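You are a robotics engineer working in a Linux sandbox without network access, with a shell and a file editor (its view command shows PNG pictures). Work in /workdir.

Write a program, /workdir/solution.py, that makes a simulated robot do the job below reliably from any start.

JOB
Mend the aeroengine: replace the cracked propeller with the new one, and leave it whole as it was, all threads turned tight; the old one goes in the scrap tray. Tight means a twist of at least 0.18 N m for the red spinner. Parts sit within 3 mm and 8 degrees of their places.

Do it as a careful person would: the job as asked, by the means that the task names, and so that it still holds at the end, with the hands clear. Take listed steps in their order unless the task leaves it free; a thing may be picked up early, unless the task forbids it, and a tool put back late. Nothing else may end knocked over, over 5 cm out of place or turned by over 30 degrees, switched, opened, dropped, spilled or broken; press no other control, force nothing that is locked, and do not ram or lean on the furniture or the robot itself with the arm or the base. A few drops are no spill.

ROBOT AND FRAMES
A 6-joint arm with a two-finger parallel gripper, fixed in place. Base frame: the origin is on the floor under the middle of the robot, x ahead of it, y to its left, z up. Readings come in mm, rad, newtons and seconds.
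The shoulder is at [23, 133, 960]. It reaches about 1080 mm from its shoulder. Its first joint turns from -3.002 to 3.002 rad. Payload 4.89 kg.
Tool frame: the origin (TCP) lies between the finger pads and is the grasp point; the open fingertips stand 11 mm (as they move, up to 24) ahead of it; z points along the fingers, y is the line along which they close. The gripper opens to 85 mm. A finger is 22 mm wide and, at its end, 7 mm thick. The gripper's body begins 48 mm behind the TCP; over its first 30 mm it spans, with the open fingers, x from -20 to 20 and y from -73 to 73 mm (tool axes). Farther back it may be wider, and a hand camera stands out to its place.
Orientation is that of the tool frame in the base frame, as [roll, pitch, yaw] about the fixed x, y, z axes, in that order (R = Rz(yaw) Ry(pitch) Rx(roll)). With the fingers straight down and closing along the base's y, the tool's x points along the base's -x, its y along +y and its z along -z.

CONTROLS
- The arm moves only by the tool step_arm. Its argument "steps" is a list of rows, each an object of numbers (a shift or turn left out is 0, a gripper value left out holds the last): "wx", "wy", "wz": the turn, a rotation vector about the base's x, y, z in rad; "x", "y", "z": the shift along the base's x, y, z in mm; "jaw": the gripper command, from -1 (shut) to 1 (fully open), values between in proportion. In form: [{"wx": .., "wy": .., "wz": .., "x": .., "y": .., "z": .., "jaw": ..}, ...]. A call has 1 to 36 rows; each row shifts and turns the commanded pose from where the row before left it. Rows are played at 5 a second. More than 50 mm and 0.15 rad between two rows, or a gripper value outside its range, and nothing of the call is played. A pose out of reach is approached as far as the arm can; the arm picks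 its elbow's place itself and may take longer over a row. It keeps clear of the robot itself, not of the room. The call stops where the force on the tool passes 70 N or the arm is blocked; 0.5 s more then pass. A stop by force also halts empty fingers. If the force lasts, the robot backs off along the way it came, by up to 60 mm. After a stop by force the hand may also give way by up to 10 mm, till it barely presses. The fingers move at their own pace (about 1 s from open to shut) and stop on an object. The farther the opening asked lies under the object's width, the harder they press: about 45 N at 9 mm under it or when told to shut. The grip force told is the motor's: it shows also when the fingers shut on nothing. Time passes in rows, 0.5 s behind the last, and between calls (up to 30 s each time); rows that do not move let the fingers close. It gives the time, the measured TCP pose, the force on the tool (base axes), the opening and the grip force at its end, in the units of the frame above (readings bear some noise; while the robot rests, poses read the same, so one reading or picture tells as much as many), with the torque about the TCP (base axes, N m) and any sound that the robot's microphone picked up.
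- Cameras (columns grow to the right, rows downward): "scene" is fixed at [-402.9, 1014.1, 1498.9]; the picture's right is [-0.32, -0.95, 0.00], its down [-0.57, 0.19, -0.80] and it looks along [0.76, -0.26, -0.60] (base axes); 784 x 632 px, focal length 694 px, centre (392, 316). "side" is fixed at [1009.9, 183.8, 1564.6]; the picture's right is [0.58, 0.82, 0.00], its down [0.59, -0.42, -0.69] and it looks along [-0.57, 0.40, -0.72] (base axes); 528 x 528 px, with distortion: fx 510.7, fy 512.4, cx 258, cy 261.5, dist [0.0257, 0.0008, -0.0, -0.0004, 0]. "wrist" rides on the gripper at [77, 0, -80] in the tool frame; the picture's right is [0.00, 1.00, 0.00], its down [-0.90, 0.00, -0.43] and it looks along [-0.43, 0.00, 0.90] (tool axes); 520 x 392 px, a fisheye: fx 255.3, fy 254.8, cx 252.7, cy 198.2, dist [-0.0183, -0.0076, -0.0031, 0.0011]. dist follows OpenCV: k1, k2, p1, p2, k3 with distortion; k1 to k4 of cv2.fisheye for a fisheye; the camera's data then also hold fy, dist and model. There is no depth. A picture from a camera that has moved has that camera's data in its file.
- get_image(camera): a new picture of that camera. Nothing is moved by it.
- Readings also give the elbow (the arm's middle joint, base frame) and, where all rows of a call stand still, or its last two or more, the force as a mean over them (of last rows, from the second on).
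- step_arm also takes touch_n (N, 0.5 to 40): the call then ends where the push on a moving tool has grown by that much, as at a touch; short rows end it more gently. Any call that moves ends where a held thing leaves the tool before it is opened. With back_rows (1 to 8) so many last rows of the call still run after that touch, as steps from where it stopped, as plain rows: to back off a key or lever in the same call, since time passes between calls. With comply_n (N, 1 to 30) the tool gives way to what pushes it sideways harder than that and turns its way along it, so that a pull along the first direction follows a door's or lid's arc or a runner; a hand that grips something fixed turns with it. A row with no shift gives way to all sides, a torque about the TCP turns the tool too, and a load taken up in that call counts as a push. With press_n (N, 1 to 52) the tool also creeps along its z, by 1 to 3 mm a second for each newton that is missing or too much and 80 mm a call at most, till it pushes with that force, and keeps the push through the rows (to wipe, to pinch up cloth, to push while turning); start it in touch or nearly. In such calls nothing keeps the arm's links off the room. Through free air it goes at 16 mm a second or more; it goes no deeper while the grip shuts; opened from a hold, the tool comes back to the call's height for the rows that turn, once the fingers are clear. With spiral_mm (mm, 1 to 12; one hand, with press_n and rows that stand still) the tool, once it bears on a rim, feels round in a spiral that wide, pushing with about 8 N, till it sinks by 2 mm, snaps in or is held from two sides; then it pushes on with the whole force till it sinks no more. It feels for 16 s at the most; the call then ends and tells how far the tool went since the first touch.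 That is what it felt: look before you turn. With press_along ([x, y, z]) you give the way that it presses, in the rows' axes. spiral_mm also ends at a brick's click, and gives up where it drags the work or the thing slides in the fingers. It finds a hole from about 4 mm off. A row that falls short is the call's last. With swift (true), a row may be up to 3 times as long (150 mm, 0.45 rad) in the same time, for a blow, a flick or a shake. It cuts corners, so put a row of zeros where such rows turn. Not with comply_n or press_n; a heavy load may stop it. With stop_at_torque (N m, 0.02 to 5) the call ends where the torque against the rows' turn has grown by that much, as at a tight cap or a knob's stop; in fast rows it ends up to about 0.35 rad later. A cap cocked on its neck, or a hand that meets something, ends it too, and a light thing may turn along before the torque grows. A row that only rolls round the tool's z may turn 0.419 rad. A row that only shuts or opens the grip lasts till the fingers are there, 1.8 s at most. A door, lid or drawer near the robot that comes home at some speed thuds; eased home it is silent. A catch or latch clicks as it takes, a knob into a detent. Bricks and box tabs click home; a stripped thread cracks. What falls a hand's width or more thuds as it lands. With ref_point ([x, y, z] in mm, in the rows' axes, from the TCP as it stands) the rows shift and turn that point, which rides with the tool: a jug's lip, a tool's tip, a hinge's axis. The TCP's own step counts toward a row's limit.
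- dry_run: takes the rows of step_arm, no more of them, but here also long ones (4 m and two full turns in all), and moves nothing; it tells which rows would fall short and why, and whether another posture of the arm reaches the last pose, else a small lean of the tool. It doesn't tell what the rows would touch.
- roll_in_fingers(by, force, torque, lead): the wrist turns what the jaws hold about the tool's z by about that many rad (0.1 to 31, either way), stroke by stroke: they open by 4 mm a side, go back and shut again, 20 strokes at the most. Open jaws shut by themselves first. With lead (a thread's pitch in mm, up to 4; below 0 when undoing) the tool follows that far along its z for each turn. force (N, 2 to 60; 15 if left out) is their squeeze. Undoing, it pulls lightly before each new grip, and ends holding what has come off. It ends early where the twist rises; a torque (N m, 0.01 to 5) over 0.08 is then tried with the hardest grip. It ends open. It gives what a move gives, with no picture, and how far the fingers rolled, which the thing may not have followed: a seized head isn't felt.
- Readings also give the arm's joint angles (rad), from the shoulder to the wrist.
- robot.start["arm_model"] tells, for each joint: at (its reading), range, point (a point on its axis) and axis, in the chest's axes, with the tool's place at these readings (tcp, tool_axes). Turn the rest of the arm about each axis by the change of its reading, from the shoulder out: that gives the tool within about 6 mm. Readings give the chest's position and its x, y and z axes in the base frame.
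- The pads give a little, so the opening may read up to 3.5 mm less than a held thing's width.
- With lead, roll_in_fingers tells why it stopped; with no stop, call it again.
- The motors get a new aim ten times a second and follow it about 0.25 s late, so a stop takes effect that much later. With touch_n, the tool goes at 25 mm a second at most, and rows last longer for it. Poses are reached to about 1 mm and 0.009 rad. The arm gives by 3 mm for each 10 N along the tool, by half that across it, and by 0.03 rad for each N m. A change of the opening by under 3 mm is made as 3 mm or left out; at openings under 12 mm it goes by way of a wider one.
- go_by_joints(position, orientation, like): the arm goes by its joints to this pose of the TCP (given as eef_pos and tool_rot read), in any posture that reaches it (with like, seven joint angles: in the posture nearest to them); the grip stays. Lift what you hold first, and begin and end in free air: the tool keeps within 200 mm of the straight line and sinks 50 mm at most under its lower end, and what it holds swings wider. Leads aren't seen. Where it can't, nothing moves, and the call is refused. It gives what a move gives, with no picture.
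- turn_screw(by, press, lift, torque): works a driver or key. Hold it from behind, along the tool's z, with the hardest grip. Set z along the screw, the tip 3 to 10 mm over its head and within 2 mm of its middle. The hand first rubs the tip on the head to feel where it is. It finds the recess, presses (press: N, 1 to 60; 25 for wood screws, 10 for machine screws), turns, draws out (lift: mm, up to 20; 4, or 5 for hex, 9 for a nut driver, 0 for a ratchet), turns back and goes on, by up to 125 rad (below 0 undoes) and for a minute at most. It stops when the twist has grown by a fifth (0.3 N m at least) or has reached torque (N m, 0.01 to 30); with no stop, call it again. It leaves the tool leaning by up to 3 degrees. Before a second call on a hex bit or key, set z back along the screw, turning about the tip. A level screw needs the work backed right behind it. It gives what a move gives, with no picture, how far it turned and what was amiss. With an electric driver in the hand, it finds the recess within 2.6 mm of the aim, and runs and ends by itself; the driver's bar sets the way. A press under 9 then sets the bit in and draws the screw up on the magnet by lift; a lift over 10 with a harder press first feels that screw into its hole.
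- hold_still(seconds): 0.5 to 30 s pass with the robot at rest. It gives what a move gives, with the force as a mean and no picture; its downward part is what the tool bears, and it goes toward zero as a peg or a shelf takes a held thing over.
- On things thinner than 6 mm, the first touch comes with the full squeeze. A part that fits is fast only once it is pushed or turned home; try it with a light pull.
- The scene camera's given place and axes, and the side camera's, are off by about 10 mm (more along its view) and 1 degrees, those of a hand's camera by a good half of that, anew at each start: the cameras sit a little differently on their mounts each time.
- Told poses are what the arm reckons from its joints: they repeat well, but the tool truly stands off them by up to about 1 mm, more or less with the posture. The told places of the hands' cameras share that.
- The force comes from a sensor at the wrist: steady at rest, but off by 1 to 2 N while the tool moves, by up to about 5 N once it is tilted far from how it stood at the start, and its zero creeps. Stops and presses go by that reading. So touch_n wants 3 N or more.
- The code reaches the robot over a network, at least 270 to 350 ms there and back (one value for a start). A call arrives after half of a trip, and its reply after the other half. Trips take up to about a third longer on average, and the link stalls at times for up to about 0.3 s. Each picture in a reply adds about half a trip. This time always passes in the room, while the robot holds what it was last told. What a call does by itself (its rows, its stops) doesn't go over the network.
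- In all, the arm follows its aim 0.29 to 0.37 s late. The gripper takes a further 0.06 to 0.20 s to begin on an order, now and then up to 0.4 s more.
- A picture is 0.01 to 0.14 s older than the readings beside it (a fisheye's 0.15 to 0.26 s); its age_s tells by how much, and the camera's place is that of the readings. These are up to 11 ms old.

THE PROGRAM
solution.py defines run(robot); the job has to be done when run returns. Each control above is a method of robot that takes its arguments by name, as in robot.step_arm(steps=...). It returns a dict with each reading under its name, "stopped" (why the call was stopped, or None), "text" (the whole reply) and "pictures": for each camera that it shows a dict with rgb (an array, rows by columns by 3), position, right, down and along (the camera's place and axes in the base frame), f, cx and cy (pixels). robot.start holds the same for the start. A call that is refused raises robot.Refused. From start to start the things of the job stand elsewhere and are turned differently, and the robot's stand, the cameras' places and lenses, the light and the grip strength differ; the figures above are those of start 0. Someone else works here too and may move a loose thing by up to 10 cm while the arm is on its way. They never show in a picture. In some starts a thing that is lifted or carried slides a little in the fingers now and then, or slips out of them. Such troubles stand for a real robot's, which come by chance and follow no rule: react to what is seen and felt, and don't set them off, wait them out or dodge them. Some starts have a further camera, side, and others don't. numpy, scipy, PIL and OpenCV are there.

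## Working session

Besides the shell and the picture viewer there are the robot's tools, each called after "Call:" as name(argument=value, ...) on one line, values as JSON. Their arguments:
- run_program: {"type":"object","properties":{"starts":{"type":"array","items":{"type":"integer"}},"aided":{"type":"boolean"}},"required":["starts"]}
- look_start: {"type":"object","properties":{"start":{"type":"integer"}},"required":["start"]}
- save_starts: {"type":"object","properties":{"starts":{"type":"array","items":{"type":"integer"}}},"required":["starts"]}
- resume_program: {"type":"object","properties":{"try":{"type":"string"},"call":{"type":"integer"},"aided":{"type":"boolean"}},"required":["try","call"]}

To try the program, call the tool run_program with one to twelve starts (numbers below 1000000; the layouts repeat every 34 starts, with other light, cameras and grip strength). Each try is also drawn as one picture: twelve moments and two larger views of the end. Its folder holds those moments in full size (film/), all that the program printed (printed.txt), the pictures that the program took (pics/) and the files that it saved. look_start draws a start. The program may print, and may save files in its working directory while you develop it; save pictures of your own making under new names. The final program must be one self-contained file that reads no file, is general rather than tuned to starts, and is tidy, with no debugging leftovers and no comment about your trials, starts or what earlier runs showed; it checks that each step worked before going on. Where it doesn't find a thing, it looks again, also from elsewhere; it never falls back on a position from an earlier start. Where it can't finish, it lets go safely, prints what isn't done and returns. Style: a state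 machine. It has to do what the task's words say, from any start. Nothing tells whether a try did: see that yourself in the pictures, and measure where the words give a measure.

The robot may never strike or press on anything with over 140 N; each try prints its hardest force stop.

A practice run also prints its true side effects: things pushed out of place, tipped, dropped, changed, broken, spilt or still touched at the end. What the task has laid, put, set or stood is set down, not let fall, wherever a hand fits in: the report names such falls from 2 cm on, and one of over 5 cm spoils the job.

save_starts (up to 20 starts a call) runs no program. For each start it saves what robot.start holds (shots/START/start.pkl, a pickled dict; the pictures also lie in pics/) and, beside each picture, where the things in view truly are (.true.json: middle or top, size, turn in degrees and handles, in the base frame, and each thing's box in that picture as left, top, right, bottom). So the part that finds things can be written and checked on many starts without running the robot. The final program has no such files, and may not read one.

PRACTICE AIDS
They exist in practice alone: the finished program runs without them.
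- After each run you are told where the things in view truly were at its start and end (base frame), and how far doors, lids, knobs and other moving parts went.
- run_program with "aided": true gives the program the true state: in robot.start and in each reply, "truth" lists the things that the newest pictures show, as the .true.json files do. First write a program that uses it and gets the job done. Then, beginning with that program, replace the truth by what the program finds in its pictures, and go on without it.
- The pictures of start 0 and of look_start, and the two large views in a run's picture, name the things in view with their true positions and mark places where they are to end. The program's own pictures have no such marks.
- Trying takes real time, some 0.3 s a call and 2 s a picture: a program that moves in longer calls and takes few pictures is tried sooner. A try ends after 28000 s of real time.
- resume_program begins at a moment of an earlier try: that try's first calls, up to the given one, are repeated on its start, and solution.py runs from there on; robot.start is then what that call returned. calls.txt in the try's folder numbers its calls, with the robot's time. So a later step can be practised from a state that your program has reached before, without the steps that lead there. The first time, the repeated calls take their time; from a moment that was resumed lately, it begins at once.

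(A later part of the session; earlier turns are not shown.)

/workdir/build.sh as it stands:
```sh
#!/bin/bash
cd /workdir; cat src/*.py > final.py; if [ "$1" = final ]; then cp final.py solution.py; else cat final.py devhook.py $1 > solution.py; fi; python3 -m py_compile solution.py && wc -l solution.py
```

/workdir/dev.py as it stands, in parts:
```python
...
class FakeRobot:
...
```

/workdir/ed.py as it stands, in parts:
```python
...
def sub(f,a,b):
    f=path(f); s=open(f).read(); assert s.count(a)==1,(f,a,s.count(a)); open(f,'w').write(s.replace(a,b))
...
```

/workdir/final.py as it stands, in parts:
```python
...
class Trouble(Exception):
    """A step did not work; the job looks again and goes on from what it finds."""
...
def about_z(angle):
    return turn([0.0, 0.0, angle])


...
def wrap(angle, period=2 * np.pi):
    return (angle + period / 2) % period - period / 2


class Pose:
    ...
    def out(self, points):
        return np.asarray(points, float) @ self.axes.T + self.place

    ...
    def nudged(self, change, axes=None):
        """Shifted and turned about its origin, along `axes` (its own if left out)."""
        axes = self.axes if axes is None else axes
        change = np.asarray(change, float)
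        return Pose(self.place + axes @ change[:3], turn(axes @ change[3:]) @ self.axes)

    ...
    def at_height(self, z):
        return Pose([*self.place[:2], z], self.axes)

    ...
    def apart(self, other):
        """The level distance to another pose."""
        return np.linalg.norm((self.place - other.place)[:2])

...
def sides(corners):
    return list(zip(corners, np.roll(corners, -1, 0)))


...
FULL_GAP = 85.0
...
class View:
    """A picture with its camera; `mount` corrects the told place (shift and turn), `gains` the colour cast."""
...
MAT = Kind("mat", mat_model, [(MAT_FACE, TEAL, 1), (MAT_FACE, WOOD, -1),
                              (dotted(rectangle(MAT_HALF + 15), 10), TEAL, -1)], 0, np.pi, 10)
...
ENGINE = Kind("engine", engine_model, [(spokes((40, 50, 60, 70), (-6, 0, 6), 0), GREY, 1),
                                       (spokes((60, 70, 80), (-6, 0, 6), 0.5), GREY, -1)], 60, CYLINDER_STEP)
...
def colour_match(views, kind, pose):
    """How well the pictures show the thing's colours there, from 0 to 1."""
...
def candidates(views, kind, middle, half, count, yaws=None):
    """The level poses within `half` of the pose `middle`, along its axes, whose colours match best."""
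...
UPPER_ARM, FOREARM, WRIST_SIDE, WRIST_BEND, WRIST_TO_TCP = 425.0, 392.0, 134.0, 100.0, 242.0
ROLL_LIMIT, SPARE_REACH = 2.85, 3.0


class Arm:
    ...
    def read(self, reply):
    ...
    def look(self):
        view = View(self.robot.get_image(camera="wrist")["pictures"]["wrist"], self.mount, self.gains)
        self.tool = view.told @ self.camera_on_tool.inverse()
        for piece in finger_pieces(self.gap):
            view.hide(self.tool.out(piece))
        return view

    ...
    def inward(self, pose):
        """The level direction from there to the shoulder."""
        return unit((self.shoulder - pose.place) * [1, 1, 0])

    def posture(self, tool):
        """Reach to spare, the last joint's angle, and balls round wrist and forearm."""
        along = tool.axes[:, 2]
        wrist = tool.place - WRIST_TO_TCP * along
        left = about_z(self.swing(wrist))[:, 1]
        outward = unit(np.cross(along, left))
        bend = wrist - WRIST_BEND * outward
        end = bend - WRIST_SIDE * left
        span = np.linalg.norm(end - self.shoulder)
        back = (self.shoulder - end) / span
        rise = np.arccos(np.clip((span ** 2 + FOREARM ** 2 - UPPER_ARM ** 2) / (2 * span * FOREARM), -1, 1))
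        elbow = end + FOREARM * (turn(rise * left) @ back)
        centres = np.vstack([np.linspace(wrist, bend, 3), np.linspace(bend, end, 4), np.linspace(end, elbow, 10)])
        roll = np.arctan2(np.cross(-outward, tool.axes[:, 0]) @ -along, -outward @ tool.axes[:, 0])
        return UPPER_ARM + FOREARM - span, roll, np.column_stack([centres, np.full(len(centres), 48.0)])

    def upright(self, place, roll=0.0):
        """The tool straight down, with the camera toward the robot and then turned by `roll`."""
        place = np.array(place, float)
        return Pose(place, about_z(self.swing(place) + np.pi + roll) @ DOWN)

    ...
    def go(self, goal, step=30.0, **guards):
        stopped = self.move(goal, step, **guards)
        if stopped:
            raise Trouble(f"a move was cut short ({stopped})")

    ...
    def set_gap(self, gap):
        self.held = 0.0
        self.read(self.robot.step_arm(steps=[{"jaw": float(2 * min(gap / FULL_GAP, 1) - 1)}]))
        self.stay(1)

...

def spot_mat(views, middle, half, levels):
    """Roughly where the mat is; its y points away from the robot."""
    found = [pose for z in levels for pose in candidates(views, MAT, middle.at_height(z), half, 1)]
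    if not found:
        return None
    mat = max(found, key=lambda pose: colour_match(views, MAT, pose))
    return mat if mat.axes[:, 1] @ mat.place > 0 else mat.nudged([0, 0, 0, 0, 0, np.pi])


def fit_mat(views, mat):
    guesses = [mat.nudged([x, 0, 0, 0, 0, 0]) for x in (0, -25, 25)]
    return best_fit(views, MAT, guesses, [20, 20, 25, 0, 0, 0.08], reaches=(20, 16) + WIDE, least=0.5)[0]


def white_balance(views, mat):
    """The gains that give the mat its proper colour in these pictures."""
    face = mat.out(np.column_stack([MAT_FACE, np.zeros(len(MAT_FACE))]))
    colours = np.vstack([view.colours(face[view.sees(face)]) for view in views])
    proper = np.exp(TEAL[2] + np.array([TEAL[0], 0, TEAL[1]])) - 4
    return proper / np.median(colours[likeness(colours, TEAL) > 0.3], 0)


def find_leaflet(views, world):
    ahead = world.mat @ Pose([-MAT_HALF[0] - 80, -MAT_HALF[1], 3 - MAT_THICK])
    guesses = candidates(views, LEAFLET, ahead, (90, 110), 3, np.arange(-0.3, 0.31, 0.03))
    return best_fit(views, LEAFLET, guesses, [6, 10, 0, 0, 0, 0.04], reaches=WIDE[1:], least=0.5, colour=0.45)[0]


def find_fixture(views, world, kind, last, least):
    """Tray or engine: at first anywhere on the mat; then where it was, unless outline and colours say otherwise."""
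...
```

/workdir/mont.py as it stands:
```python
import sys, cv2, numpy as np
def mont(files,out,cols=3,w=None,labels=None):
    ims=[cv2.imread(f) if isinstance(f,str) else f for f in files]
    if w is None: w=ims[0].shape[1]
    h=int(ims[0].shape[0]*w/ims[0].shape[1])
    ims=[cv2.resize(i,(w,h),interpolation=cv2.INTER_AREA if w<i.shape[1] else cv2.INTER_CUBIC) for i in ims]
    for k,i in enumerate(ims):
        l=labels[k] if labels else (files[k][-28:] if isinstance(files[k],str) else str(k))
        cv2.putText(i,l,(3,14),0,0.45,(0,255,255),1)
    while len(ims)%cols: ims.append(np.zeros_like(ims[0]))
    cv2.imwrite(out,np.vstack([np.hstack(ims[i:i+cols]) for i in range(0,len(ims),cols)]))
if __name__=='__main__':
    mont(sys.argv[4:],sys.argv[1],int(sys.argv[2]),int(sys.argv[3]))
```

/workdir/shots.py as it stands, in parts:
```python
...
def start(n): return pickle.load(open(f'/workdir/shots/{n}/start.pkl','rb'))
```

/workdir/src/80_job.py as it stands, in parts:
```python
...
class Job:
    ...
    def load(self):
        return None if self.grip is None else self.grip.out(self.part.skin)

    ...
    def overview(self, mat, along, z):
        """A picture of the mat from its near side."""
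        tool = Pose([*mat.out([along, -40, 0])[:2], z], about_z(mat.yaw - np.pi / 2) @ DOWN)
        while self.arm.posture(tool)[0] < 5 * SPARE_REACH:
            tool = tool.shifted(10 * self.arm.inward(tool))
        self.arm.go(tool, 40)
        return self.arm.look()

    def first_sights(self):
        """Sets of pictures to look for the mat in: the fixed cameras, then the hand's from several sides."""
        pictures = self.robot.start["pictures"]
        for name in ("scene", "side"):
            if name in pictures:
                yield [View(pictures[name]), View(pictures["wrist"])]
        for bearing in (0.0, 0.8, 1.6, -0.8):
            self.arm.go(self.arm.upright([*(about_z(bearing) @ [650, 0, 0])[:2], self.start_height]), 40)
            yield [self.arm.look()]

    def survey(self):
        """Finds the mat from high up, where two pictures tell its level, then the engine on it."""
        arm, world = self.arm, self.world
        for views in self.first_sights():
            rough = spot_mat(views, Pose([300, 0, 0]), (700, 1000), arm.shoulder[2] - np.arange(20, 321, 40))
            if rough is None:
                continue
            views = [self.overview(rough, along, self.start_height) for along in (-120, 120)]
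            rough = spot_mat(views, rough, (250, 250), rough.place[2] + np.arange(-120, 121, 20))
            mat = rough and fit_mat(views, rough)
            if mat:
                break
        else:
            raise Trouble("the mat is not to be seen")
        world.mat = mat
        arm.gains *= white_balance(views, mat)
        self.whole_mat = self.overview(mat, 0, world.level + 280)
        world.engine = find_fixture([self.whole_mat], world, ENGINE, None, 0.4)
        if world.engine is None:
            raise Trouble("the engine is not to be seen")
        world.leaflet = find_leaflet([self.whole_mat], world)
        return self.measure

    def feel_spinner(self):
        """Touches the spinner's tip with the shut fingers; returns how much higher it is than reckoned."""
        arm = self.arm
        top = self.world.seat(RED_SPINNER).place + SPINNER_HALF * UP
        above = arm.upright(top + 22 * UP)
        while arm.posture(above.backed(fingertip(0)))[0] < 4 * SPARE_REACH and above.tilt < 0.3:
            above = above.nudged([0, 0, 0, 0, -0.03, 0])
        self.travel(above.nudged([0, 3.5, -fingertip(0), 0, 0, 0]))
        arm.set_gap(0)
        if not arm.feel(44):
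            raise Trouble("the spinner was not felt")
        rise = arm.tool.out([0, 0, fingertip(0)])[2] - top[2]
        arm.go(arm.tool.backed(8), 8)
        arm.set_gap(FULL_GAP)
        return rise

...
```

View /workdir/m.png

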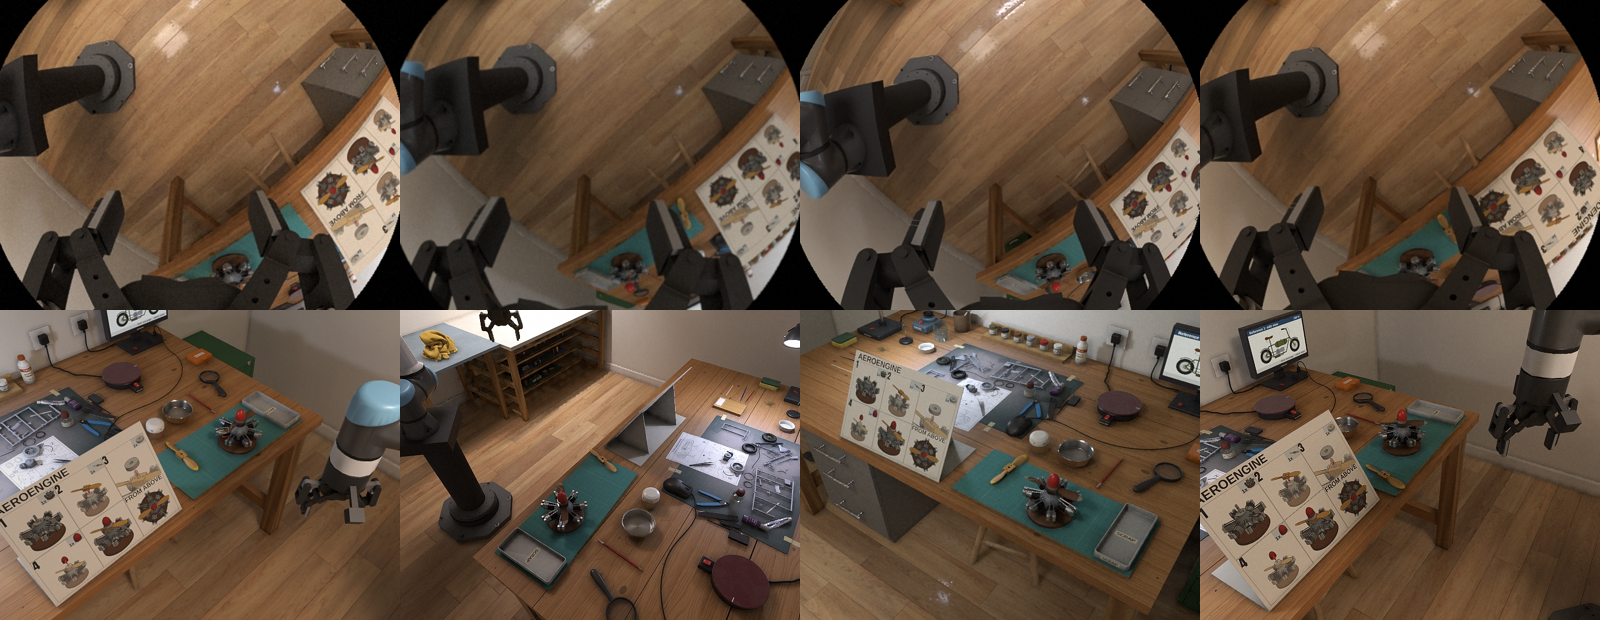

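```bash
cd /workdir && cat ed.py && python3 - <<'E'
from ed import *
sub('65', '''def spot_mat(views, middle, half, levels):
    """Roughly where the mat is; its y points away from the robot."""
    found = [pose for z in levels for pose in candidates(views, MAT, middle.at_height(z), half, 1)]
    if not found:
        return None
    mat = max(found, key=lambda pose: colour_match(views, MAT, pose))
    return mat if mat.axes[:, 1] @ mat.place > 0 else mat.nudged([0, 0, 0, 0, 0, np.pi])
''', '''def mat_guesses(views, middle, half, levels):
    """For each level, roughly where the mat would be; its y points away from the robot."""
    found = [pose for z in levels for pose in candidates(views, MAT, middle.at_height(z), half, 1)]
    return [mat if mat.axes[:, 1] @ mat.place > 0 else mat.nudged([0, 0, 0, 0, 0, np.pi]) for mat in found]


def likeliest_mat(views, guesses):
    """The guess that the most pictures speak for; a single one may mistake something else for the mat."""
    return max(guesses, key=lambda mat: sum(max(colour_match([view], MAT, mat), 0) for view in views), default=None)
''')
sub('50', '''    def posture(self, tool):''', '''    def faces(self, pose):
        """Whether a place is in reach, and the straight way there keeps well off the robot's stand."""
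        return NEAREST < pose.apart(Pose(self.shoulder)) < FARTHEST and self.inward(pose) @ self.inward(self.tool) > 0

    def posture(self, tool):''')
sub('50', '''ROLL_LIMIT, SPARE_REACH = 2.85, 3.0
''', '''ROLL_LIMIT, SPARE_REACH = 2.85, 3.0
NEAREST, FARTHEST = 500.0, 1080.0
''')
s=open('src/80_job.py').read()
a=s.index('    def first_sights(self):'); b=s.index('    def feel_spinner(self):')
s=s[:a]+'''    def first_sights(self):
        """Sets of pictures to look for the mat in: from all cameras, then from the hand's on several sides."""
        fixed = [View(picture) for name, picture in self.robot.start["pictures"].items() if name != "wrist"]
        yield fixed + [self.arm.look()]
        for bearing in (0.0, 0.8, 1.6, 0.4, -0.8):
            self.arm.go(self.arm.upright([*(about_z(bearing) @ [650, 0, 0])[:2], self.start_height]), 40)
            yield [self.arm.look()]

    def survey(self):
        """Finds the mat from high up, where two pictures tell its level, then the engine on it."""
        arm, world = self.arm, self.world
        arm.mount, arm.gains = np.zeros(6), np.ones(3)
        levels = arm.shoulder[2] - np.arange(20, 321, 40)
        for views in self.first_sights():
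            guesses = (mat for view in views for mat in mat_guesses([view], Pose([300, 0, 0]), (700, 1000), levels))
            rough = likeliest_mat(views, filter(arm.faces, guesses))
            if rough is None:
                continue
            views = [self.overview(rough, along, self.start_height) for along in (-120, 120)]
            guesses = mat_guesses(views, rough, (250, 250), rough.place[2] + np.arange(-120, 121, 20))
            mat = guesses and fit_mat(views, likeliest_mat(views, guesses))
            if not mat or not arm.faces(mat):
                continue
            world.mat, arm.gains = mat, white_balance(views, mat)
            self.whole_mat = self.overview(mat, 0, world.level + 280)
            world.engine = find_fixture([self.whole_mat], world, ENGINE, None, 0.4)
            if world.engine:
                world.leaflet = find_leaflet([self.whole_mat], world)
                return self.measure
            arm.gains = np.ones(3)
        raise Trouble("the engine on its mat is not to be seen")

'''+s[b:]
open('src/80_job.py','w').write(s)
E
grep -n "spot_mat" -r src *.py | grep -v "^sol_\|^final\|^solution" | head; tail -50 src/80_job.py
cat > t64.py <<'E'
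from dev import *
from multiprocessing import Pool
cv2.setNumThreads(1)
R=pickle.load(open('t61.pkl','rb'))
def one(n):
    r=FakeRobot(n); P=r.start['pictures']; arm=Arm(r); r.get_image=lambda camera: r.start
    V={k:View(P[k]) for k in P}; V['wrist']=arm.look()
    levels=arm.shoulder[2]-np.arange(20,321,40)
    G={k:mat_guesses([V[k]],Pose([300,0,0]),(700,1000),levels) for k in V}
    T=R[n]['T']; res={}
    for cams in (('scene','side','wrist'),('scene','wrist'),('wrist',)):
        views=[V[k] for k in cams]; gs=[g for k in cams for g in G[k] if arm.faces(g)]
        e=lambda m:(np.linalg.norm((m.place-T[0])[:2]),abs(np.degrees(wrap(m.yaw-T[1]))))
        sc=lambda m:sum(max(colour_match([v],MAT,m),0) for v in views)
        m=likeliest_mat(views,gs)
        bad=[sc(g) for g in gs if e(g)[0]>300]
        res[cams]=(n,*(e(m) if m else (9999,99)),m.place[2]-T[0][2] if m else 0,sc(m) if m else 0,max(bad,default=0))
    return res
if __name__=='__main__':
    with Pool(2) as p: out=p.map(one,sorted(R))
    for cams in out[0]:
        a=np.array([o[cams] for o in out]); print(cams); print(np.percentile(np.abs(a[:,1:4]),[50,90,100],axis=0))
        print(a[np.argsort(a[:,4]-a[:,5])[:4]]); print(a[np.argsort(-a[:,1])[:4]])
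E
OMP_NUM_THREADS=1 timeout 3000 python3 t64.py > t64.txt 2>&1 &
sleep 1
```

```text
import glob
def path(f): return glob.glob('/workdir/src/'+f+'*')[0]
def sub(f,a,b):
    f=path(f); s=open(f).read(); assert s.count(a)==1,(f,a,s.count(a)); open(f,'w').write(s.replace(a,b))
def between(f,a,b,new):
    """replace from the start of a up to (not including) b"""
    f=path(f); s=open(f).read(); assert s.count(a)==1,(f,a,s.count(a)); i=s.index(a); j=s.index(b,i+len(a)) if b else len(s); open(f,'w').write(s[:i]+new+s[j:])
devhook.py:54:for _n in 'white_balance spot_mat fit_mat find_leaflet find_fixture find_pin_angle calibrate find_on_shaft find_loose find_fallen find_in_hand'.split(): globals()[_n] = _trace(globals()[_n])
e1.py:38:            rough = spot_mat(views, Pose([300, 0, 0]), (700, 1000), arm.shoulder[2] - np.arange(20, 321, 40))
e1.py:42:            rough = spot_mat(views, rough, (250, 250), rough.place[2] + np.arange(-120, 121, 20))
e4.py:2:between('65','def best_fit(','def spot_mat','''def best_fit(views, kind, guesses, spread, axes=None, reaches=(6, 4, 3, 2, 1.5), least=0.55, colour=0.2, margin=0.0):
t33.py:16:    r=spot_mat([View(p['scene']),View(p['wrist'])], Pose([300, 0, 0]), (700, 1000), 960 - np.arange(20, 321, 40))
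t61.py:22:            m=spot_mat([V[k],V['wrist']],Pose([300,0,0]),(700,1000),arm.shoulder[2]-np.arange(20,321,40))

    def recover(self):
        """Backs off and looks at how things stand."""
        arm, world = self.arm, self.world
        arm.stay(6)
        if self.grip is None or not arm.held:
            self.let_go(max(arm.gap, 2 * PLATE_RADIUS + PLAYS[1]))
        if world.engine and arm.tool.place[2] < world.level + SHAFT_TOP + APPROACH:
            arm.draw_back(self.plan.retreat())
        if not self.measured:
            return self.survey
        self.part = self.part if self.grip else None
        self.refresh(self.look_at(world.engine.place, 205))
        return self.deliver if self.grip else self.choose

    def seek_free_place(self):
        station = self.plan.parking(self.part, self.grip)
        if station:
            self.travel(self.arm.behind(station.tool, APPROACH))

    def give_up(self):
        """Sets down what the hand holds, opens it and says what is left to do."""
        arm, world = self.arm, self.world
        steps = [self.seek_free_place, lambda: arm.feel(200)] if self.grip else []
        for step in steps + [lambda: self.let_go(arm.gap + PLAYS[1]), lambda: arm.draw_back(APPROACH)]:
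            try:
                step()
            except self.mishaps as trouble:
                print(f"Trouble in letting go: {trouble}.")
        undone = [f"mounting the {part.kind.name}" for part in MENDED
                  if OLD_PROPELLER in world.stack or world.stack.get(part, np.inf) > SEAT_PLAY]
        undone += [] if self.tight else ["tightening the spinner"]
        undone += [] if self.scrapped else ["scrapping the cracked propeller"]
        print("Not done:", ", ".join(undone) or "the last check")


def run(robot):
    job = Job(robot)
    state, troubles = job.survey, 0
    for _ in range(MOST_STEPS):
        try:
            state = state()
        except job.mishaps as trouble:
            print(f"Trouble in {state.__name__}: {trouble}.")
            state, troubles = job.recover, troubles + 1
        if state is None:
            return
        if troubles > MOST_TROUBLES:
            break
    job.give_up()
```

```bash
cd /workdir && sed -i 's/white_balance spot_mat fit_mat/white_balance likeliest_mat fit_mat/' devhook.py && python3 - <<'E'
from ed import *
sub('80','''        arm.mount, arm.gains = np.zeros(6), np.ones(3)
        levels''','''        arm.mount, arm.gains = np.zeros(6), np.ones(3)
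        arm.set_gap(FULL_GAP)
        levels''')
E
sed -n 40,60p devhook.py | cut -c1-260; for i in $(seq 56); do sleep 10; pgrep -f t64.py >/dev/null || break; done; cat t64.txt
```

```text
    return w and dict(mat=f(w.mat), tray=f(w.tray), leaflet=f(w.leaflet), engine=f(w.engine), pin_angle=w.pin_angle, stack=[p.kind.name for p in w.stack], loose={k.kind.name: f(p) for k, p in w.loose.items()})
def _trace(f, pre=False):
    def g(*a, **k):
        t = _time.process_time(); _S['q'] = []
        if pre: log('==', f.__name__, *filter(None, map(_fmt, a)))
        try: r = f(*a, **k)
        except Trouble as e: log('  !!', f.__name__, e); raise
        if not pre: log('  ', f.__name__, *filter(None, map(_fmt, a)), '->', _fmt(r), ' '.join(_S['q'][:8]), '(%.1fs)' % (_time.process_time() - t))
        return r
    g.__name__ = f.__name__
    return g
_fe = fit_edges
def fit_edges(*a):
    r = _fe(*a); _S.setdefault('q', []).append('q%.2f' % r[1]); return r
for _n in 'white_balance likeliest_mat fit_mat find_leaflet find_fixture find_pin_angle calibrate find_on_shaft find_loose find_fallen find_in_hand'.split(): globals()[_n] = _trace(globals()[_n])
for _n in ("grasp", "parking", "mounting", "scrapping", "way_out", "dragging"):
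    if hasattr(Planner, _n): setattr(Planner, _n, _trace(getattr(Planner, _n)))
for _n in 'survey measure choose find drag grasp set_down mount tighten inspect recover give_up'.split():
    if hasattr(Job, _n): setattr(Job, _n, _trace(getattr(Job, _n), True))
Arm.twist = _trace(Arm.twist)
_ai, _wi = Arm.__init__, World.__init__
```

```bash
cd /workdir && for i in $(seq 56); do pgrep -f "python3 t64.py" >/dev/null || break; [ -s t64.txt ] && break; sleep 10; done; sleep 2; cat t64.txt
```

```text
('scene', 'side', 'wrist')
[[ 15.8    0.93   9.1 ]
 [ 37.65   1.93  31.1 ]
 [122.23   3.37 129.  ]]
[[229.    68.79   1.37  30.8    0.76   0.42]
 [322.    30.5    0.51  -9.     0.62   0.22]
 [371.    85.67   1.93 -89.     0.78   0.31]
 [309.    18.21   0.93  -9.1    0.92   0.45]]
[[ 383.    122.23    0.51  -88.9     0.91    0.  ]
 [ 303.     94.03    1.51 -129.      0.68    0.  ]
 [ 371.     85.67    1.93  -89.      0.78    0.31]
 [ 229.     68.79    1.37   30.8     0.76    0.42]]
('scene', 'wrist')
[[ 20.12   0.93   9.1 ]
 [ 53.71   2.07  49.  ]
 [124.45   3.37 129.  ]]
[[322.    32.96   0.51  -9.     0.58   0.22]
 [201.    41.98   1.51 -49.1    0.68   0.28]
 [355.    25.21   0.93  -9.1    0.73   0.28]
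 [229.    27.81   1.37  30.8    0.5    0.  ]]
[[ 383.    124.45    0.51  -88.9     0.6     0.  ]
 [ 317.    110.05    0.93 -129.      0.7     0.  ]
 [ 405.    106.69    1.93   71.      0.6     0.  ]
 [  29.    104.8     1.07   71.      0.78    0.  ]]
('wrist',)
[[  26.44    0.93    9.1 ]
 [  71.91    2.37   49.2 ]
 [9999.     99.    129.2 ]]
[[ 303.   9999.     99.      0.      0.      0.  ]
 [ 322.     89.83    3.95  -89.      0.37    0.22]
 [ 375.     19.37    1.93   -8.9     0.47    0.22]
 [ 201.     86.49    1.51  -89.1     0.27    0.  ]]
[[ 303.   9999.     99.      0.      0.      0.  ]
 [ 383.    161.72    2.93 -128.9     0.37    0.  ]
 [ 348.    146.21    2.51 -129.2     0.45    0.  ]
 [ 387.    126.89    0.07  -49.      0.55    0.  ]]
```

```bash
cd /workdir && python3 - <<'E'
from ed import *
sub('80','''        levels = arm.shoulder[2] - np.arange(20, 321, 40)
        for views in self.first_sights():
            guesses = (mat for view in views for mat in mat_guesses([view], Pose([300, 0, 0]), (700, 1000), levels))
''','''        ahead, levels = Pose([300, 0, 0]), arm.shoulder[2] - np.arange(20, 321, 20)
        for views in self.first_sights():
            guesses = (mat for view in views for mat in mat_guesses([view], ahead, (700, 1000), levels[::2]))
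''')
sub('80','rough.place[2] + np.arange(-120, 121, 20))','levels)')
E
./build.sh; sed -n '/def first_sights/,/def feel_spinner/p' solution.py
```

```text
1788 solution.py
    def first_sights(self):
        """Sets of pictures to look for the mat in: from all cameras, then from the hand's on several sides."""
        fixed = [View(picture) for name, picture in self.robot.start["pictures"].items() if name != "wrist"]
        yield fixed + [self.arm.look()]
        for bearing in (0.0, 0.8, 1.6, 0.4, -0.8):
            self.arm.go(self.arm.upright([*(about_z(bearing) @ [650, 0, 0])[:2], self.start_height]), 40)
            yield [self.arm.look()]

    def survey(self):
        """Finds the mat from high up, where two pictures tell its level, then the engine on it."""
        arm, world = self.arm, self.world
        arm.mount, arm.gains = np.zeros(6), np.ones(3)
        arm.set_gap(FULL_GAP)
        ahead, levels = Pose([300, 0, 0]), arm.shoulder[2] - np.arange(20, 321, 20)
        for views in self.first_sights():
            guesses = (mat for view in views for mat in mat_guesses([view], ahead, (700, 1000), levels[::2]))
            rough = likeliest_mat(views, filter(arm.faces, guesses))
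            if rough is None:
                continue
            views = [self.overview(rough, along, self.start_height) for along in (-120, 120)]
            guesses = mat_guesses(views, rough, (250, 250), levels)
            mat = guesses and fit_mat(views, likeliest_mat(views, guesses))
            if not mat or not arm.faces(mat):
                continue
            world.mat, arm.gains = mat, white_balance(views, mat)
            self.whole_mat = self.overview(mat, 0, world.level + 280)
            world.engine = find_fixture([self.whole_mat], world, ENGINE, None, 0.4)
            if world.engine:
                world.leaflet = find_leaflet([self.whole_mat], world)
                return self.measure
            arm.gains = np.ones(3)
        raise Trouble("the engine on its mat is not to be seen")

    def feel_spinner(self):
```

Call:
run_program(starts=[2048,303,383,317,229,322,405,201], aided=false)

```text
start 2048: the program ran to its end; ended at 694 s after 237 calls; force stops 0; side effects: none; picture: runs/061_start2048/film.png
truly, at the start (base frame, mm): model aeroengine middle [510.0, 694.0, 850.0], turned -29.0 degrees; new propeller middle [314.0, 807.0, 796.0], turned -136.0 degrees; hub plate middle [509.0, 693.0, 895.0], turned -29.0 degrees; red spinner middle [509.0, 692.0, 918.0], turned -29.0 degrees; cracked propeller middle [509.0, 693.0, 884.0], turned -29.0 degrees; scrap tray top [669.0, 505.0, 793.0], turned -45.0 degrees; scrap tray middle [669.0, 505.0, 801.0], turned -45.0 degrees
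truly, at the end (base frame, mm): model aeroengine middle [510.0, 694.0, 850.0], turned -29.0 degrees; new propeller middle [509.0, 693.0, 884.0], turned 151.0 degrees; hub plate middle [509.0, 692.0, 895.0], turned -29.0 degrees; red spinner middle [509.0, 693.0, 918.0], turned 101.0 degrees; cracked propeller middle [673.0, 504.0, 800.0], turned 45.0 degrees; scrap tray top [669.0, 505.0, 793.0], turned -45.0 degrees; scrap tray middle [669.0, 505.0, 801.0], turned -45.0 degrees; teal project board middle [513.0, 660.0, 784.0], turned -45.0 degrees; pencil middle [724.0, 760.0, 784.0], turned 43.0 degrees; magnifying glass middle [848.0, 707.0, 789.0], turned 25.0 degrees; steel parts dish middle [636.0, 842.0, 801.0], turned -45.0 degrees
truly, parts that move: timer dial turns from 0 (shut) to 355 (open) degrees: 0 at the start, 0 to 0 on the way, 0 at the end; right mouse button turns from 0 (shut) to 2 (open) degrees: -0 at the start, -0 to -0 on the way, -0 at the end; left mouse button turns from 0 (shut) to 2 (open) degrees: -0 at the start, -0 to -0 on the way, -0 at the end; scroll wheel turns from 0 (shut) to 360 (open) degrees: 0 at the start, 0 to 0 on the way, 0 at the end
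Trouble in grasp: the fingers missed the new propeller.
Done: the new propeller is on, the spinner bore 0.31 N m, the old one is in the tray.

start 303: the program ran to its end; ended at 785 s after 298 calls; force stops 0; side effects: none; picture: runs/061_start303/film.png
truly, at the start (base frame, mm): model aeroengine middle [575.0, 702.0, 850.0], turned -41.0 degrees; new propeller middle [493.0, 886.0, 796.0], turned 40.0 degrees; hub plate middle [574.0, 701.0, 895.0], turned -41.0 degrees; red spinner middle [574.0, 701.0, 918.0], turned -41.0 degrees; cracked propeller middle [574.0, 701.0, 884.0], turned -41.0 degrees; scrap tray top [743.0, 574.0, 793.0], turned -44.0 degrees
truly, at the end (base frame, mm): model aeroengine middle [575.0, 701.0, 850.0], turned -41.0 degrees; new propeller middle [574.0, 700.0, 884.0], turned 139.0 degrees; hub plate middle [574.0, 700.0, 895.0], turned -4.0 degrees; red spinner middle [574.0, 700.0, 918.0], turned 14.0 degrees; cracked propeller middle [744.0, 575.0, 800.0], turned -134.0 degrees; scrap tray top [743.0, 574.0, 793.0], turned -44.0 degrees; scrap tray middle [743.0, 574.0, 801.0], turned -44.0 degrees; teal project board middle [586.0, 728.0, 784.0], turned -44.0 degrees; pencil middle [795.0, 831.0, 784.0], turned 43.0 degrees; magnifying glass middle [919.0, 778.0, 789.0], turned 25.0 degrees; steel parts dish middle [707.0, 912.0, 801.0], turned -45.0 degrees
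truly, parts that move: timer dial turns from 0 (shut) to 355 (open) degrees: 0 at the start, 0 to 0 on the way, 0 at the end; right mouse button turns from 0 (shut) to 2 (open) degrees: -0 at the start, -0 to -0 on the way, -0 at the end; left mouse button turns from 0 (shut) to 2 (open) degrees: -0 at the start, -0 to -0 on the way, -0 at the end; scroll wheel turns from 0 (shut) to 360 (open) degrees: 0 at the start, 0 to 0 on the way, 0 at the end; tweezer leg turns from 0 (shut) to 6 (open) degrees: -0 at the start, -0 to -0 on the way, -0 at the end; nipper handle turns from 0 (shut) to 18 (open) degrees: -0 at the start, -0 to -0 on the way, -0 at the end
Trouble in grasp: the fingers missed the hub plate.
Trouble in set_down: the part slipped out of the fingers.
Trouble in grasp: the part slipped out of the fingers.
Done: the new propeller is on, the spinner bore 0.31 N m, the old one is in the tray.

start 383: the program ran to its end; ended at 591 s after 192 calls; force stops 0; side effects: none; picture: runs/061_start383/film.png
truly, at the start (base frame, mm): model aeroengine middle [566.0, 661.0, 850.0], turned -102.0 degrees; new propeller middle [406.0, 754.0, 796.0], turned 32.0 degrees; hub plate middle [564.0, 661.0, 895.0], turned -102.0 degrees; red spinner middle [564.0, 661.0, 918.0], turned -102.0 degrees; cracked propeller middle [564.0, 661.0, 884.0], turned -102.0 degrees; scrap tray top [750.0, 483.0, 793.0], turned -43.0 degrees
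truly, at the end (base frame, mm): model aeroengine middle [566.0, 660.0, 850.0], turned -102.0 degrees; new propeller middle [564.0, 660.0, 884.0], turned 78.0 degrees; hub plate middle [564.0, 661.0, 895.0], turned -102.0 degrees; red spinner middle [564.0, 661.0, 918.0], turned 39.0 degrees; cracked propeller middle [752.0, 481.0, 800.0], turned -133.0 degrees; scrap tray top [750.0, 483.0, 793.0], turned -43.0 degrees; scrap tray middle [750.0, 483.0, 801.0], turned -43.0 degrees; teal project board middle [590.0, 633.0, 784.0], turned -43.0 degrees; pencil middle [795.0, 760.0, 784.0], turned 43.0 degrees; magnifying glass middle [919.0, 707.0, 789.0], turned 25.0 degrees; steel parts dish middle [707.0, 842.0, 801.0], turned -45.0 degrees
truly, parts that move: timer dial turns from 0 (shut) to 355 (open) degrees: 0 at the start, 0 to 0 on the way, 0 at the end; right mouse button turns from 0 (shut) to 2 (open) degrees: -0 at the start, -0 to -0 on the way, -0 at the end; scroll wheel turns from 0 (shut) to 360 (open) degrees: 0 at the start, 0 to 0 on the way, 0 at the end; left mouse button turns from 0 (shut) to 2 (open) degrees: -0 at the start, -0 to -0 on the way, -0 at the end; tweezer leg turns from 0 (shut) to 6 (open) degrees: -0 at the start, -0 to -0 on the way, -0 at the end; nipper handle turns from 0 (shut) to 18 (open) degrees: -0 at the start, -0 to -0 on the way, -0 at the end
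Done: the new propeller is on, the spinner bore 0.37 N m, the old one is in the tray.

start 317: the program ran to its end; ended at 609 s after 194 calls; force stops 0; side effects: none; picture: runs/061_start317/film.png
truly, at the start (base frame, mm): model aeroengine middle [590.0, 530.0, 850.0], turned -63.0 degrees; new propeller middle [345.0, 744.0, 796.0], turned -129.0 degrees; hub plate middle [589.0, 529.0, 895.0], turned -63.0 degrees; red spinner middle [589.0, 529.0, 918.0], turned -63.0 degrees; cracked propeller middle [589.0, 529.0, 884.0], turned -63.0 degrees; scrap tray top [687.0, 407.0, 793.0], turned -45.0 degrees
truly, at the end (base frame, mm): model aeroengine middle [590.0, 530.0, 850.0], turned -63.0 degrees; new propeller middle [588.0, 529.0, 884.0], turned -62.0 degrees; hub plate middle [589.0, 530.0, 895.0], turned -62.0 degrees; red spinner middle [589.0, 529.0, 918.0], turned 85.0 degrees; cracked propeller middle [687.0, 408.0, 800.0], turned -135.0 degrees; scrap tray top [687.0, 407.0, 793.0], turned -45.0 degrees; scrap tray middle [687.0, 407.0, 801.0], turned -45.0 degrees; teal project board middle [532.0, 564.0, 784.0], turned -45.0 degrees; pencil middle [760.0, 654.0, 784.0], turned 43.0 degrees; magnifying glass middle [884.0, 601.0, 789.0], turned 25.0 degrees; steel parts dish middle [672.0, 735.0, 801.0], turned -45.0 degrees; timer dial middle [573.0, 806.0, 828.0], turned to 0.0 degrees (shut 0.0, open 355.0)
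truly, parts that move: timer dial turns from 0 (shut) to 355 (open) degrees: 0 at the start, 0 to 0 on the way, 0 at the end; right mouse button turns from 0 (shut) to 2 (open) degrees: -0 at the start, -0 to -0 on the way, -0 at the end; left mouse button turns from 0 (shut) to 2 (open) degrees: -0 at the start, -0 to -0 on the way, -0 at the end; scroll wheel turns from 0 (shut) to 360 (open) degrees: 0 at the start, 0 to 0 on the way, 0 at the end; tweezer leg turns from 0 (shut) to 6 (open) degrees: -0 at the start, -0 to -0 on the way, -0 at the end; nipper handle turns from 0 (shut) to 18 (open) degrees: -0 at the start, -0 to -0 on the way, -0 at the end
Done: the new propeller is on, the spinner bore 0.33 N m, the old one is in the tray.

start 229: the program ran to its end; ended at 683 s after 237 calls; force stops 0; side effects: none; picture: runs/061_start229/film.png
truly, at the start (base frame, mm): model aeroengine middle [639.0, 589.0, 850.0], turned -14.0 degrees; new propeller middle [494.0, 707.0, 796.0], turned 37.0 degrees; hub plate middle [638.0, 587.0, 895.0], turned -14.0 degrees; red spinner middle [638.0, 587.0, 918.0], turned -14.0 degrees; cracked propeller middle [638.0, 587.0, 884.0], turned -14.0 degrees; scrap tray top [831.0, 390.0, 793.0], turned -48.0 degrees
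truly, at the end (base frame, mm): model aeroengine middle [639.0, 589.0, 850.0], turned -14.0 degrees; new propeller middle [639.0, 587.0, 884.0], turned -14.0 degrees; hub plate middle [638.0, 587.0, 895.0], turned -14.0 degrees; red spinner middle [638.0, 587.0, 918.0], turned 56.0 degrees; cracked propeller middle [832.0, 389.0, 800.0], turned 42.0 degrees; scrap tray top [831.0, 390.0, 793.0], turned -48.0 degrees; scrap tray middle [831.0, 390.0, 801.0], turned -48.0 degrees; teal project board middle [682.0, 552.0, 784.0], turned -48.0 degrees; pencil middle [866.0, 689.0, 784.0], turned 43.0 degrees; magnifying glass middle [990.0, 636.0, 789.0], turned 25.0 degrees; steel parts dish middle [778.0, 771.0, 801.0], turned -45.0 degrees
truly, parts that move: timer dial turns from 0 (shut) to 355 (open) degrees: 0 at the start, 0 to 0 on the way, 0 at the end; right mouse button turns from 0 (shut) to 2 (open) degrees: -0 at the start, -0 to -0 on the way, -0 at the end; scroll wheel turns from 0 (shut) to 360 (open) degrees: 0 at the start, 0 to 0 on the way, 0 at the end; left mouse button turns from 0 (shut) to 2 (open) degrees: -0 at the start, -0 to -0 on the way, -0 at the end; nipper handle turns from 0 (shut) to 18 (open) degrees: -0 at the start, -0 to -0 on the way, -0 at the end
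Trouble in grasp: the fingers missed the new propeller.
Done: the new propeller is on, the spinner bore 0.33 N m, the old one is in the tray.

start 322: the program ran to its end; ended at 734 s after 282 calls; force stops 0; side effects: none; picture: runs/061_start322/film.png
truly, at the start (base frame, mm): model aeroengine middle [583.0, 633.0, 850.0], turned -57.0 degrees; new propeller middle [478.0, 809.0, 796.0], turned 97.0 degrees; hub plate middle [582.0, 632.0, 895.0], turned -57.0 degrees; red spinner middle [582.0, 632.0, 918.0], turned -57.0 degrees; cracked propeller middle [582.0, 632.0, 884.0], turned -57.0 degrees; scrap tray top [783.0, 471.0, 793.0], turned -43.0 degrees
truly, at the end (base frame, mm): model aeroengine middle [583.0, 634.0, 850.0], turned -57.0 degrees; new propeller middle [582.0, 633.0, 884.0], turned 123.0 degrees; hub plate middle [582.0, 633.0, 895.0], turned -57.0 degrees; red spinner middle [581.0, 633.0, 918.0], turned 80.0 degrees; cracked propeller middle [785.0, 470.0, 800.0], turned -133.0 degrees; scrap tray top [783.0, 472.0, 793.0], turned -43.0 degrees; scrap tray middle [783.0, 472.0, 801.0], turned -43.0 degrees; teal project board middle [622.0, 622.0, 784.0], turned -43.0 degrees; pencil middle [795.0, 760.0, 784.0], turned 43.0 degrees; magnifying glass middle [919.0, 707.0, 789.0], turned 25.0 degrees; steel parts dish middle [707.0, 841.0, 801.0], turned -45.0 degrees
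truly, parts that move: timer dial turns from 0 (shut) to 355 (open) degrees: 0 at the start, 0 to 0 on the way, 0 at the end; right mouse button turns from 0 (shut) to 2 (open) degrees: -0 at the start, -0 to -0 on the way, -0 at the end; left mouse button turns from 0 (shut) to 2 (open) degrees: -0 at the start, -0 to -0 on the way, -0 at the end; parts case lid turns from 0 (shut) to 115 (open) degrees: -0 at the start, -0 to -0 on the way, -0 at the end; tweezer leg turns from 0 (shut) to 6 (open) degrees: -0 at the start, -0 to -0 on the way, -0 at the end; scroll wheel turns from 0 (shut) to 360 (open) degrees: 0 at the start, 0 to 0 on the way, 0 at the end
Done: the new propeller is on, the spinner bore 0.39 N m, the old one is in the tray.

start 405: the program ran to its end; ended at 794 s after 270 calls; force stops 0; side effects: none; picture: runs/061_start405/film.png
truly, at the start (base frame, mm): model aeroengine middle [575.0, 702.0, 850.0], turned -41.0 degrees; new propeller middle [493.0, 886.0, 796.0], turned 40.0 degrees; hub plate middle [574.0, 701.0, 895.0], turned -41.0 degrees; red spinner middle [574.0, 701.0, 918.0], turned -41.0 degrees; cracked propeller middle [574.0, 701.0, 884.0], turned -41.0 degrees; scrap tray top [743.0, 574.0, 793.0], turned -44.0 degrees
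truly, at the end (base frame, mm): model aeroengine middle [574.0, 702.0, 850.0], turned -43.0 degrees; new propeller middle [573.0, 701.0, 884.0], turned 136.0 degrees; hub plate middle [573.0, 701.0, 895.0], turned -44.0 degrees; red spinner middle [573.0, 701.0, 918.0], turned -26.0 degrees; cracked propeller middle [746.0, 575.0, 800.0], turned 44.0 degrees; scrap tray top [743.0, 574.0, 793.0], turned -44.0 degrees; scrap tray middle [743.0, 574.0, 801.0], turned -44.0 degrees; teal project board middle [586.0, 728.0, 784.0], turned -44.0 degrees; pencil middle [795.0, 831.0, 784.0], turned 43.0 degrees; magnifying glass middle [919.0, 778.0, 789.0], turned 25.0 degrees; steel parts dish middle [707.0, 912.0, 801.0], turned -45.0 degrees
truly, parts that move: timer dial turns from 0 (shut) to 355 (open) degrees: 0 at the start, 0 to 0 on the way, 0 at the end; right mouse button turns from 0 (shut) to 2 (open) degrees: -0 at the start, -0 to -0 on the way, -0 at the end; tweezer leg turns from 0 (shut) to 6 (open) degrees: -0 at the start, -0 to -0 on the way, -0 at the end; nipper handle turns from 0 (shut) to 18 (open) degrees: -0 at the start, -0 to -0 on the way, -0 at the end; left mouse button turns from 0 (shut) to 2 (open) degrees: -0 at the start, -0 to -0 on the way, -0 at the end; scroll wheel turns from 0 (shut) to 360 (open) degrees: 0 at the start, 0 to 0 on the way, 0 at the end; parts case lid turns from 0 (shut) to 115 (open) degrees: -0 at the start, -0 to -0 on the way, -0 at the end
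Trouble in set_down: the hand has no room for the cracked propeller.
Trouble in set_down: the hand has no room for the cracked propeller.
Done: the new propeller is on, the spinner bore 0.38 N m, the old one is in the tray.

start 201: the program ran to its end; ended at 689 s after 232 calls; force stops 0; side effects: none; picture: runs/061_start201/film.png
truly, at the start (base frame, mm): model aeroengine middle [575.0, 702.0, 850.0], turned -41.0 degrees; new propeller middle [493.0, 886.0, 796.0], turned 40.0 degrees; hub plate middle [574.0, 701.0, 895.0], turned -41.0 degrees; red spinner middle [574.0, 701.0, 918.0], turned -41.0 degrees; cracked propeller middle [574.0, 701.0, 884.0], turned -41.0 degrees; scrap tray top [743.0, 574.0, 793.0], turned -44.0 degrees
truly, at the end (base frame, mm): model aeroengine middle [574.0, 702.0, 850.0], turned -42.0 degrees; new propeller middle [573.0, 701.0, 884.0], turned 138.0 degrees; hub plate middle [573.0, 701.0, 895.0], turned -32.0 degrees; red spinner middle [573.0, 701.0, 918.0], turned 18.0 degrees; cracked propeller middle [744.0, 573.0, 800.0], turned 45.0 degrees; scrap tray top [743.0, 574.0, 793.0], turned -44.0 degrees; scrap tray middle [743.0, 574.0, 801.0], turned -44.0 degrees; teal project board middle [586.0, 728.0, 784.0], turned -44.0 degrees; pencil middle [795.0, 831.0, 784.0], turned 43.0 degrees; magnifying glass middle [919.0, 778.0, 789.0], turned 25.0 degrees; steel parts dish middle [707.0, 912.0, 801.0], turned -45.0 degrees
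truly, parts that move: timer dial turns from 0 (shut) to 355 (open) degrees: 0 at the start, 0 to 0 on the way, 0 at the end; right mouse button turns from 0 (shut) to 2 (open) degrees: -0 at the start, -0 to -0 on the way, -0 at the end; left mouse button turns from 0 (shut) to 2 (open) degrees: -0 at the start, -0 to -0 on the way, -0 at the end; tweezer leg turns from 0 (shut) to 6 (open) degrees: -0 at the start, -0 to -0 on the way, -0 at the end; nipper handle turns from 0 (shut) to 18 (open) degrees: -0 at the start, -0 to -0 on the way, -0 at the end; scroll wheel turns from 0 (shut) to 360 (open) degrees: 0 at the start, 0 to 0 on the way, 0 at the end
Done: the new propeller is on, the spinner bore 0.31 N m, the old one is in the tray.
```

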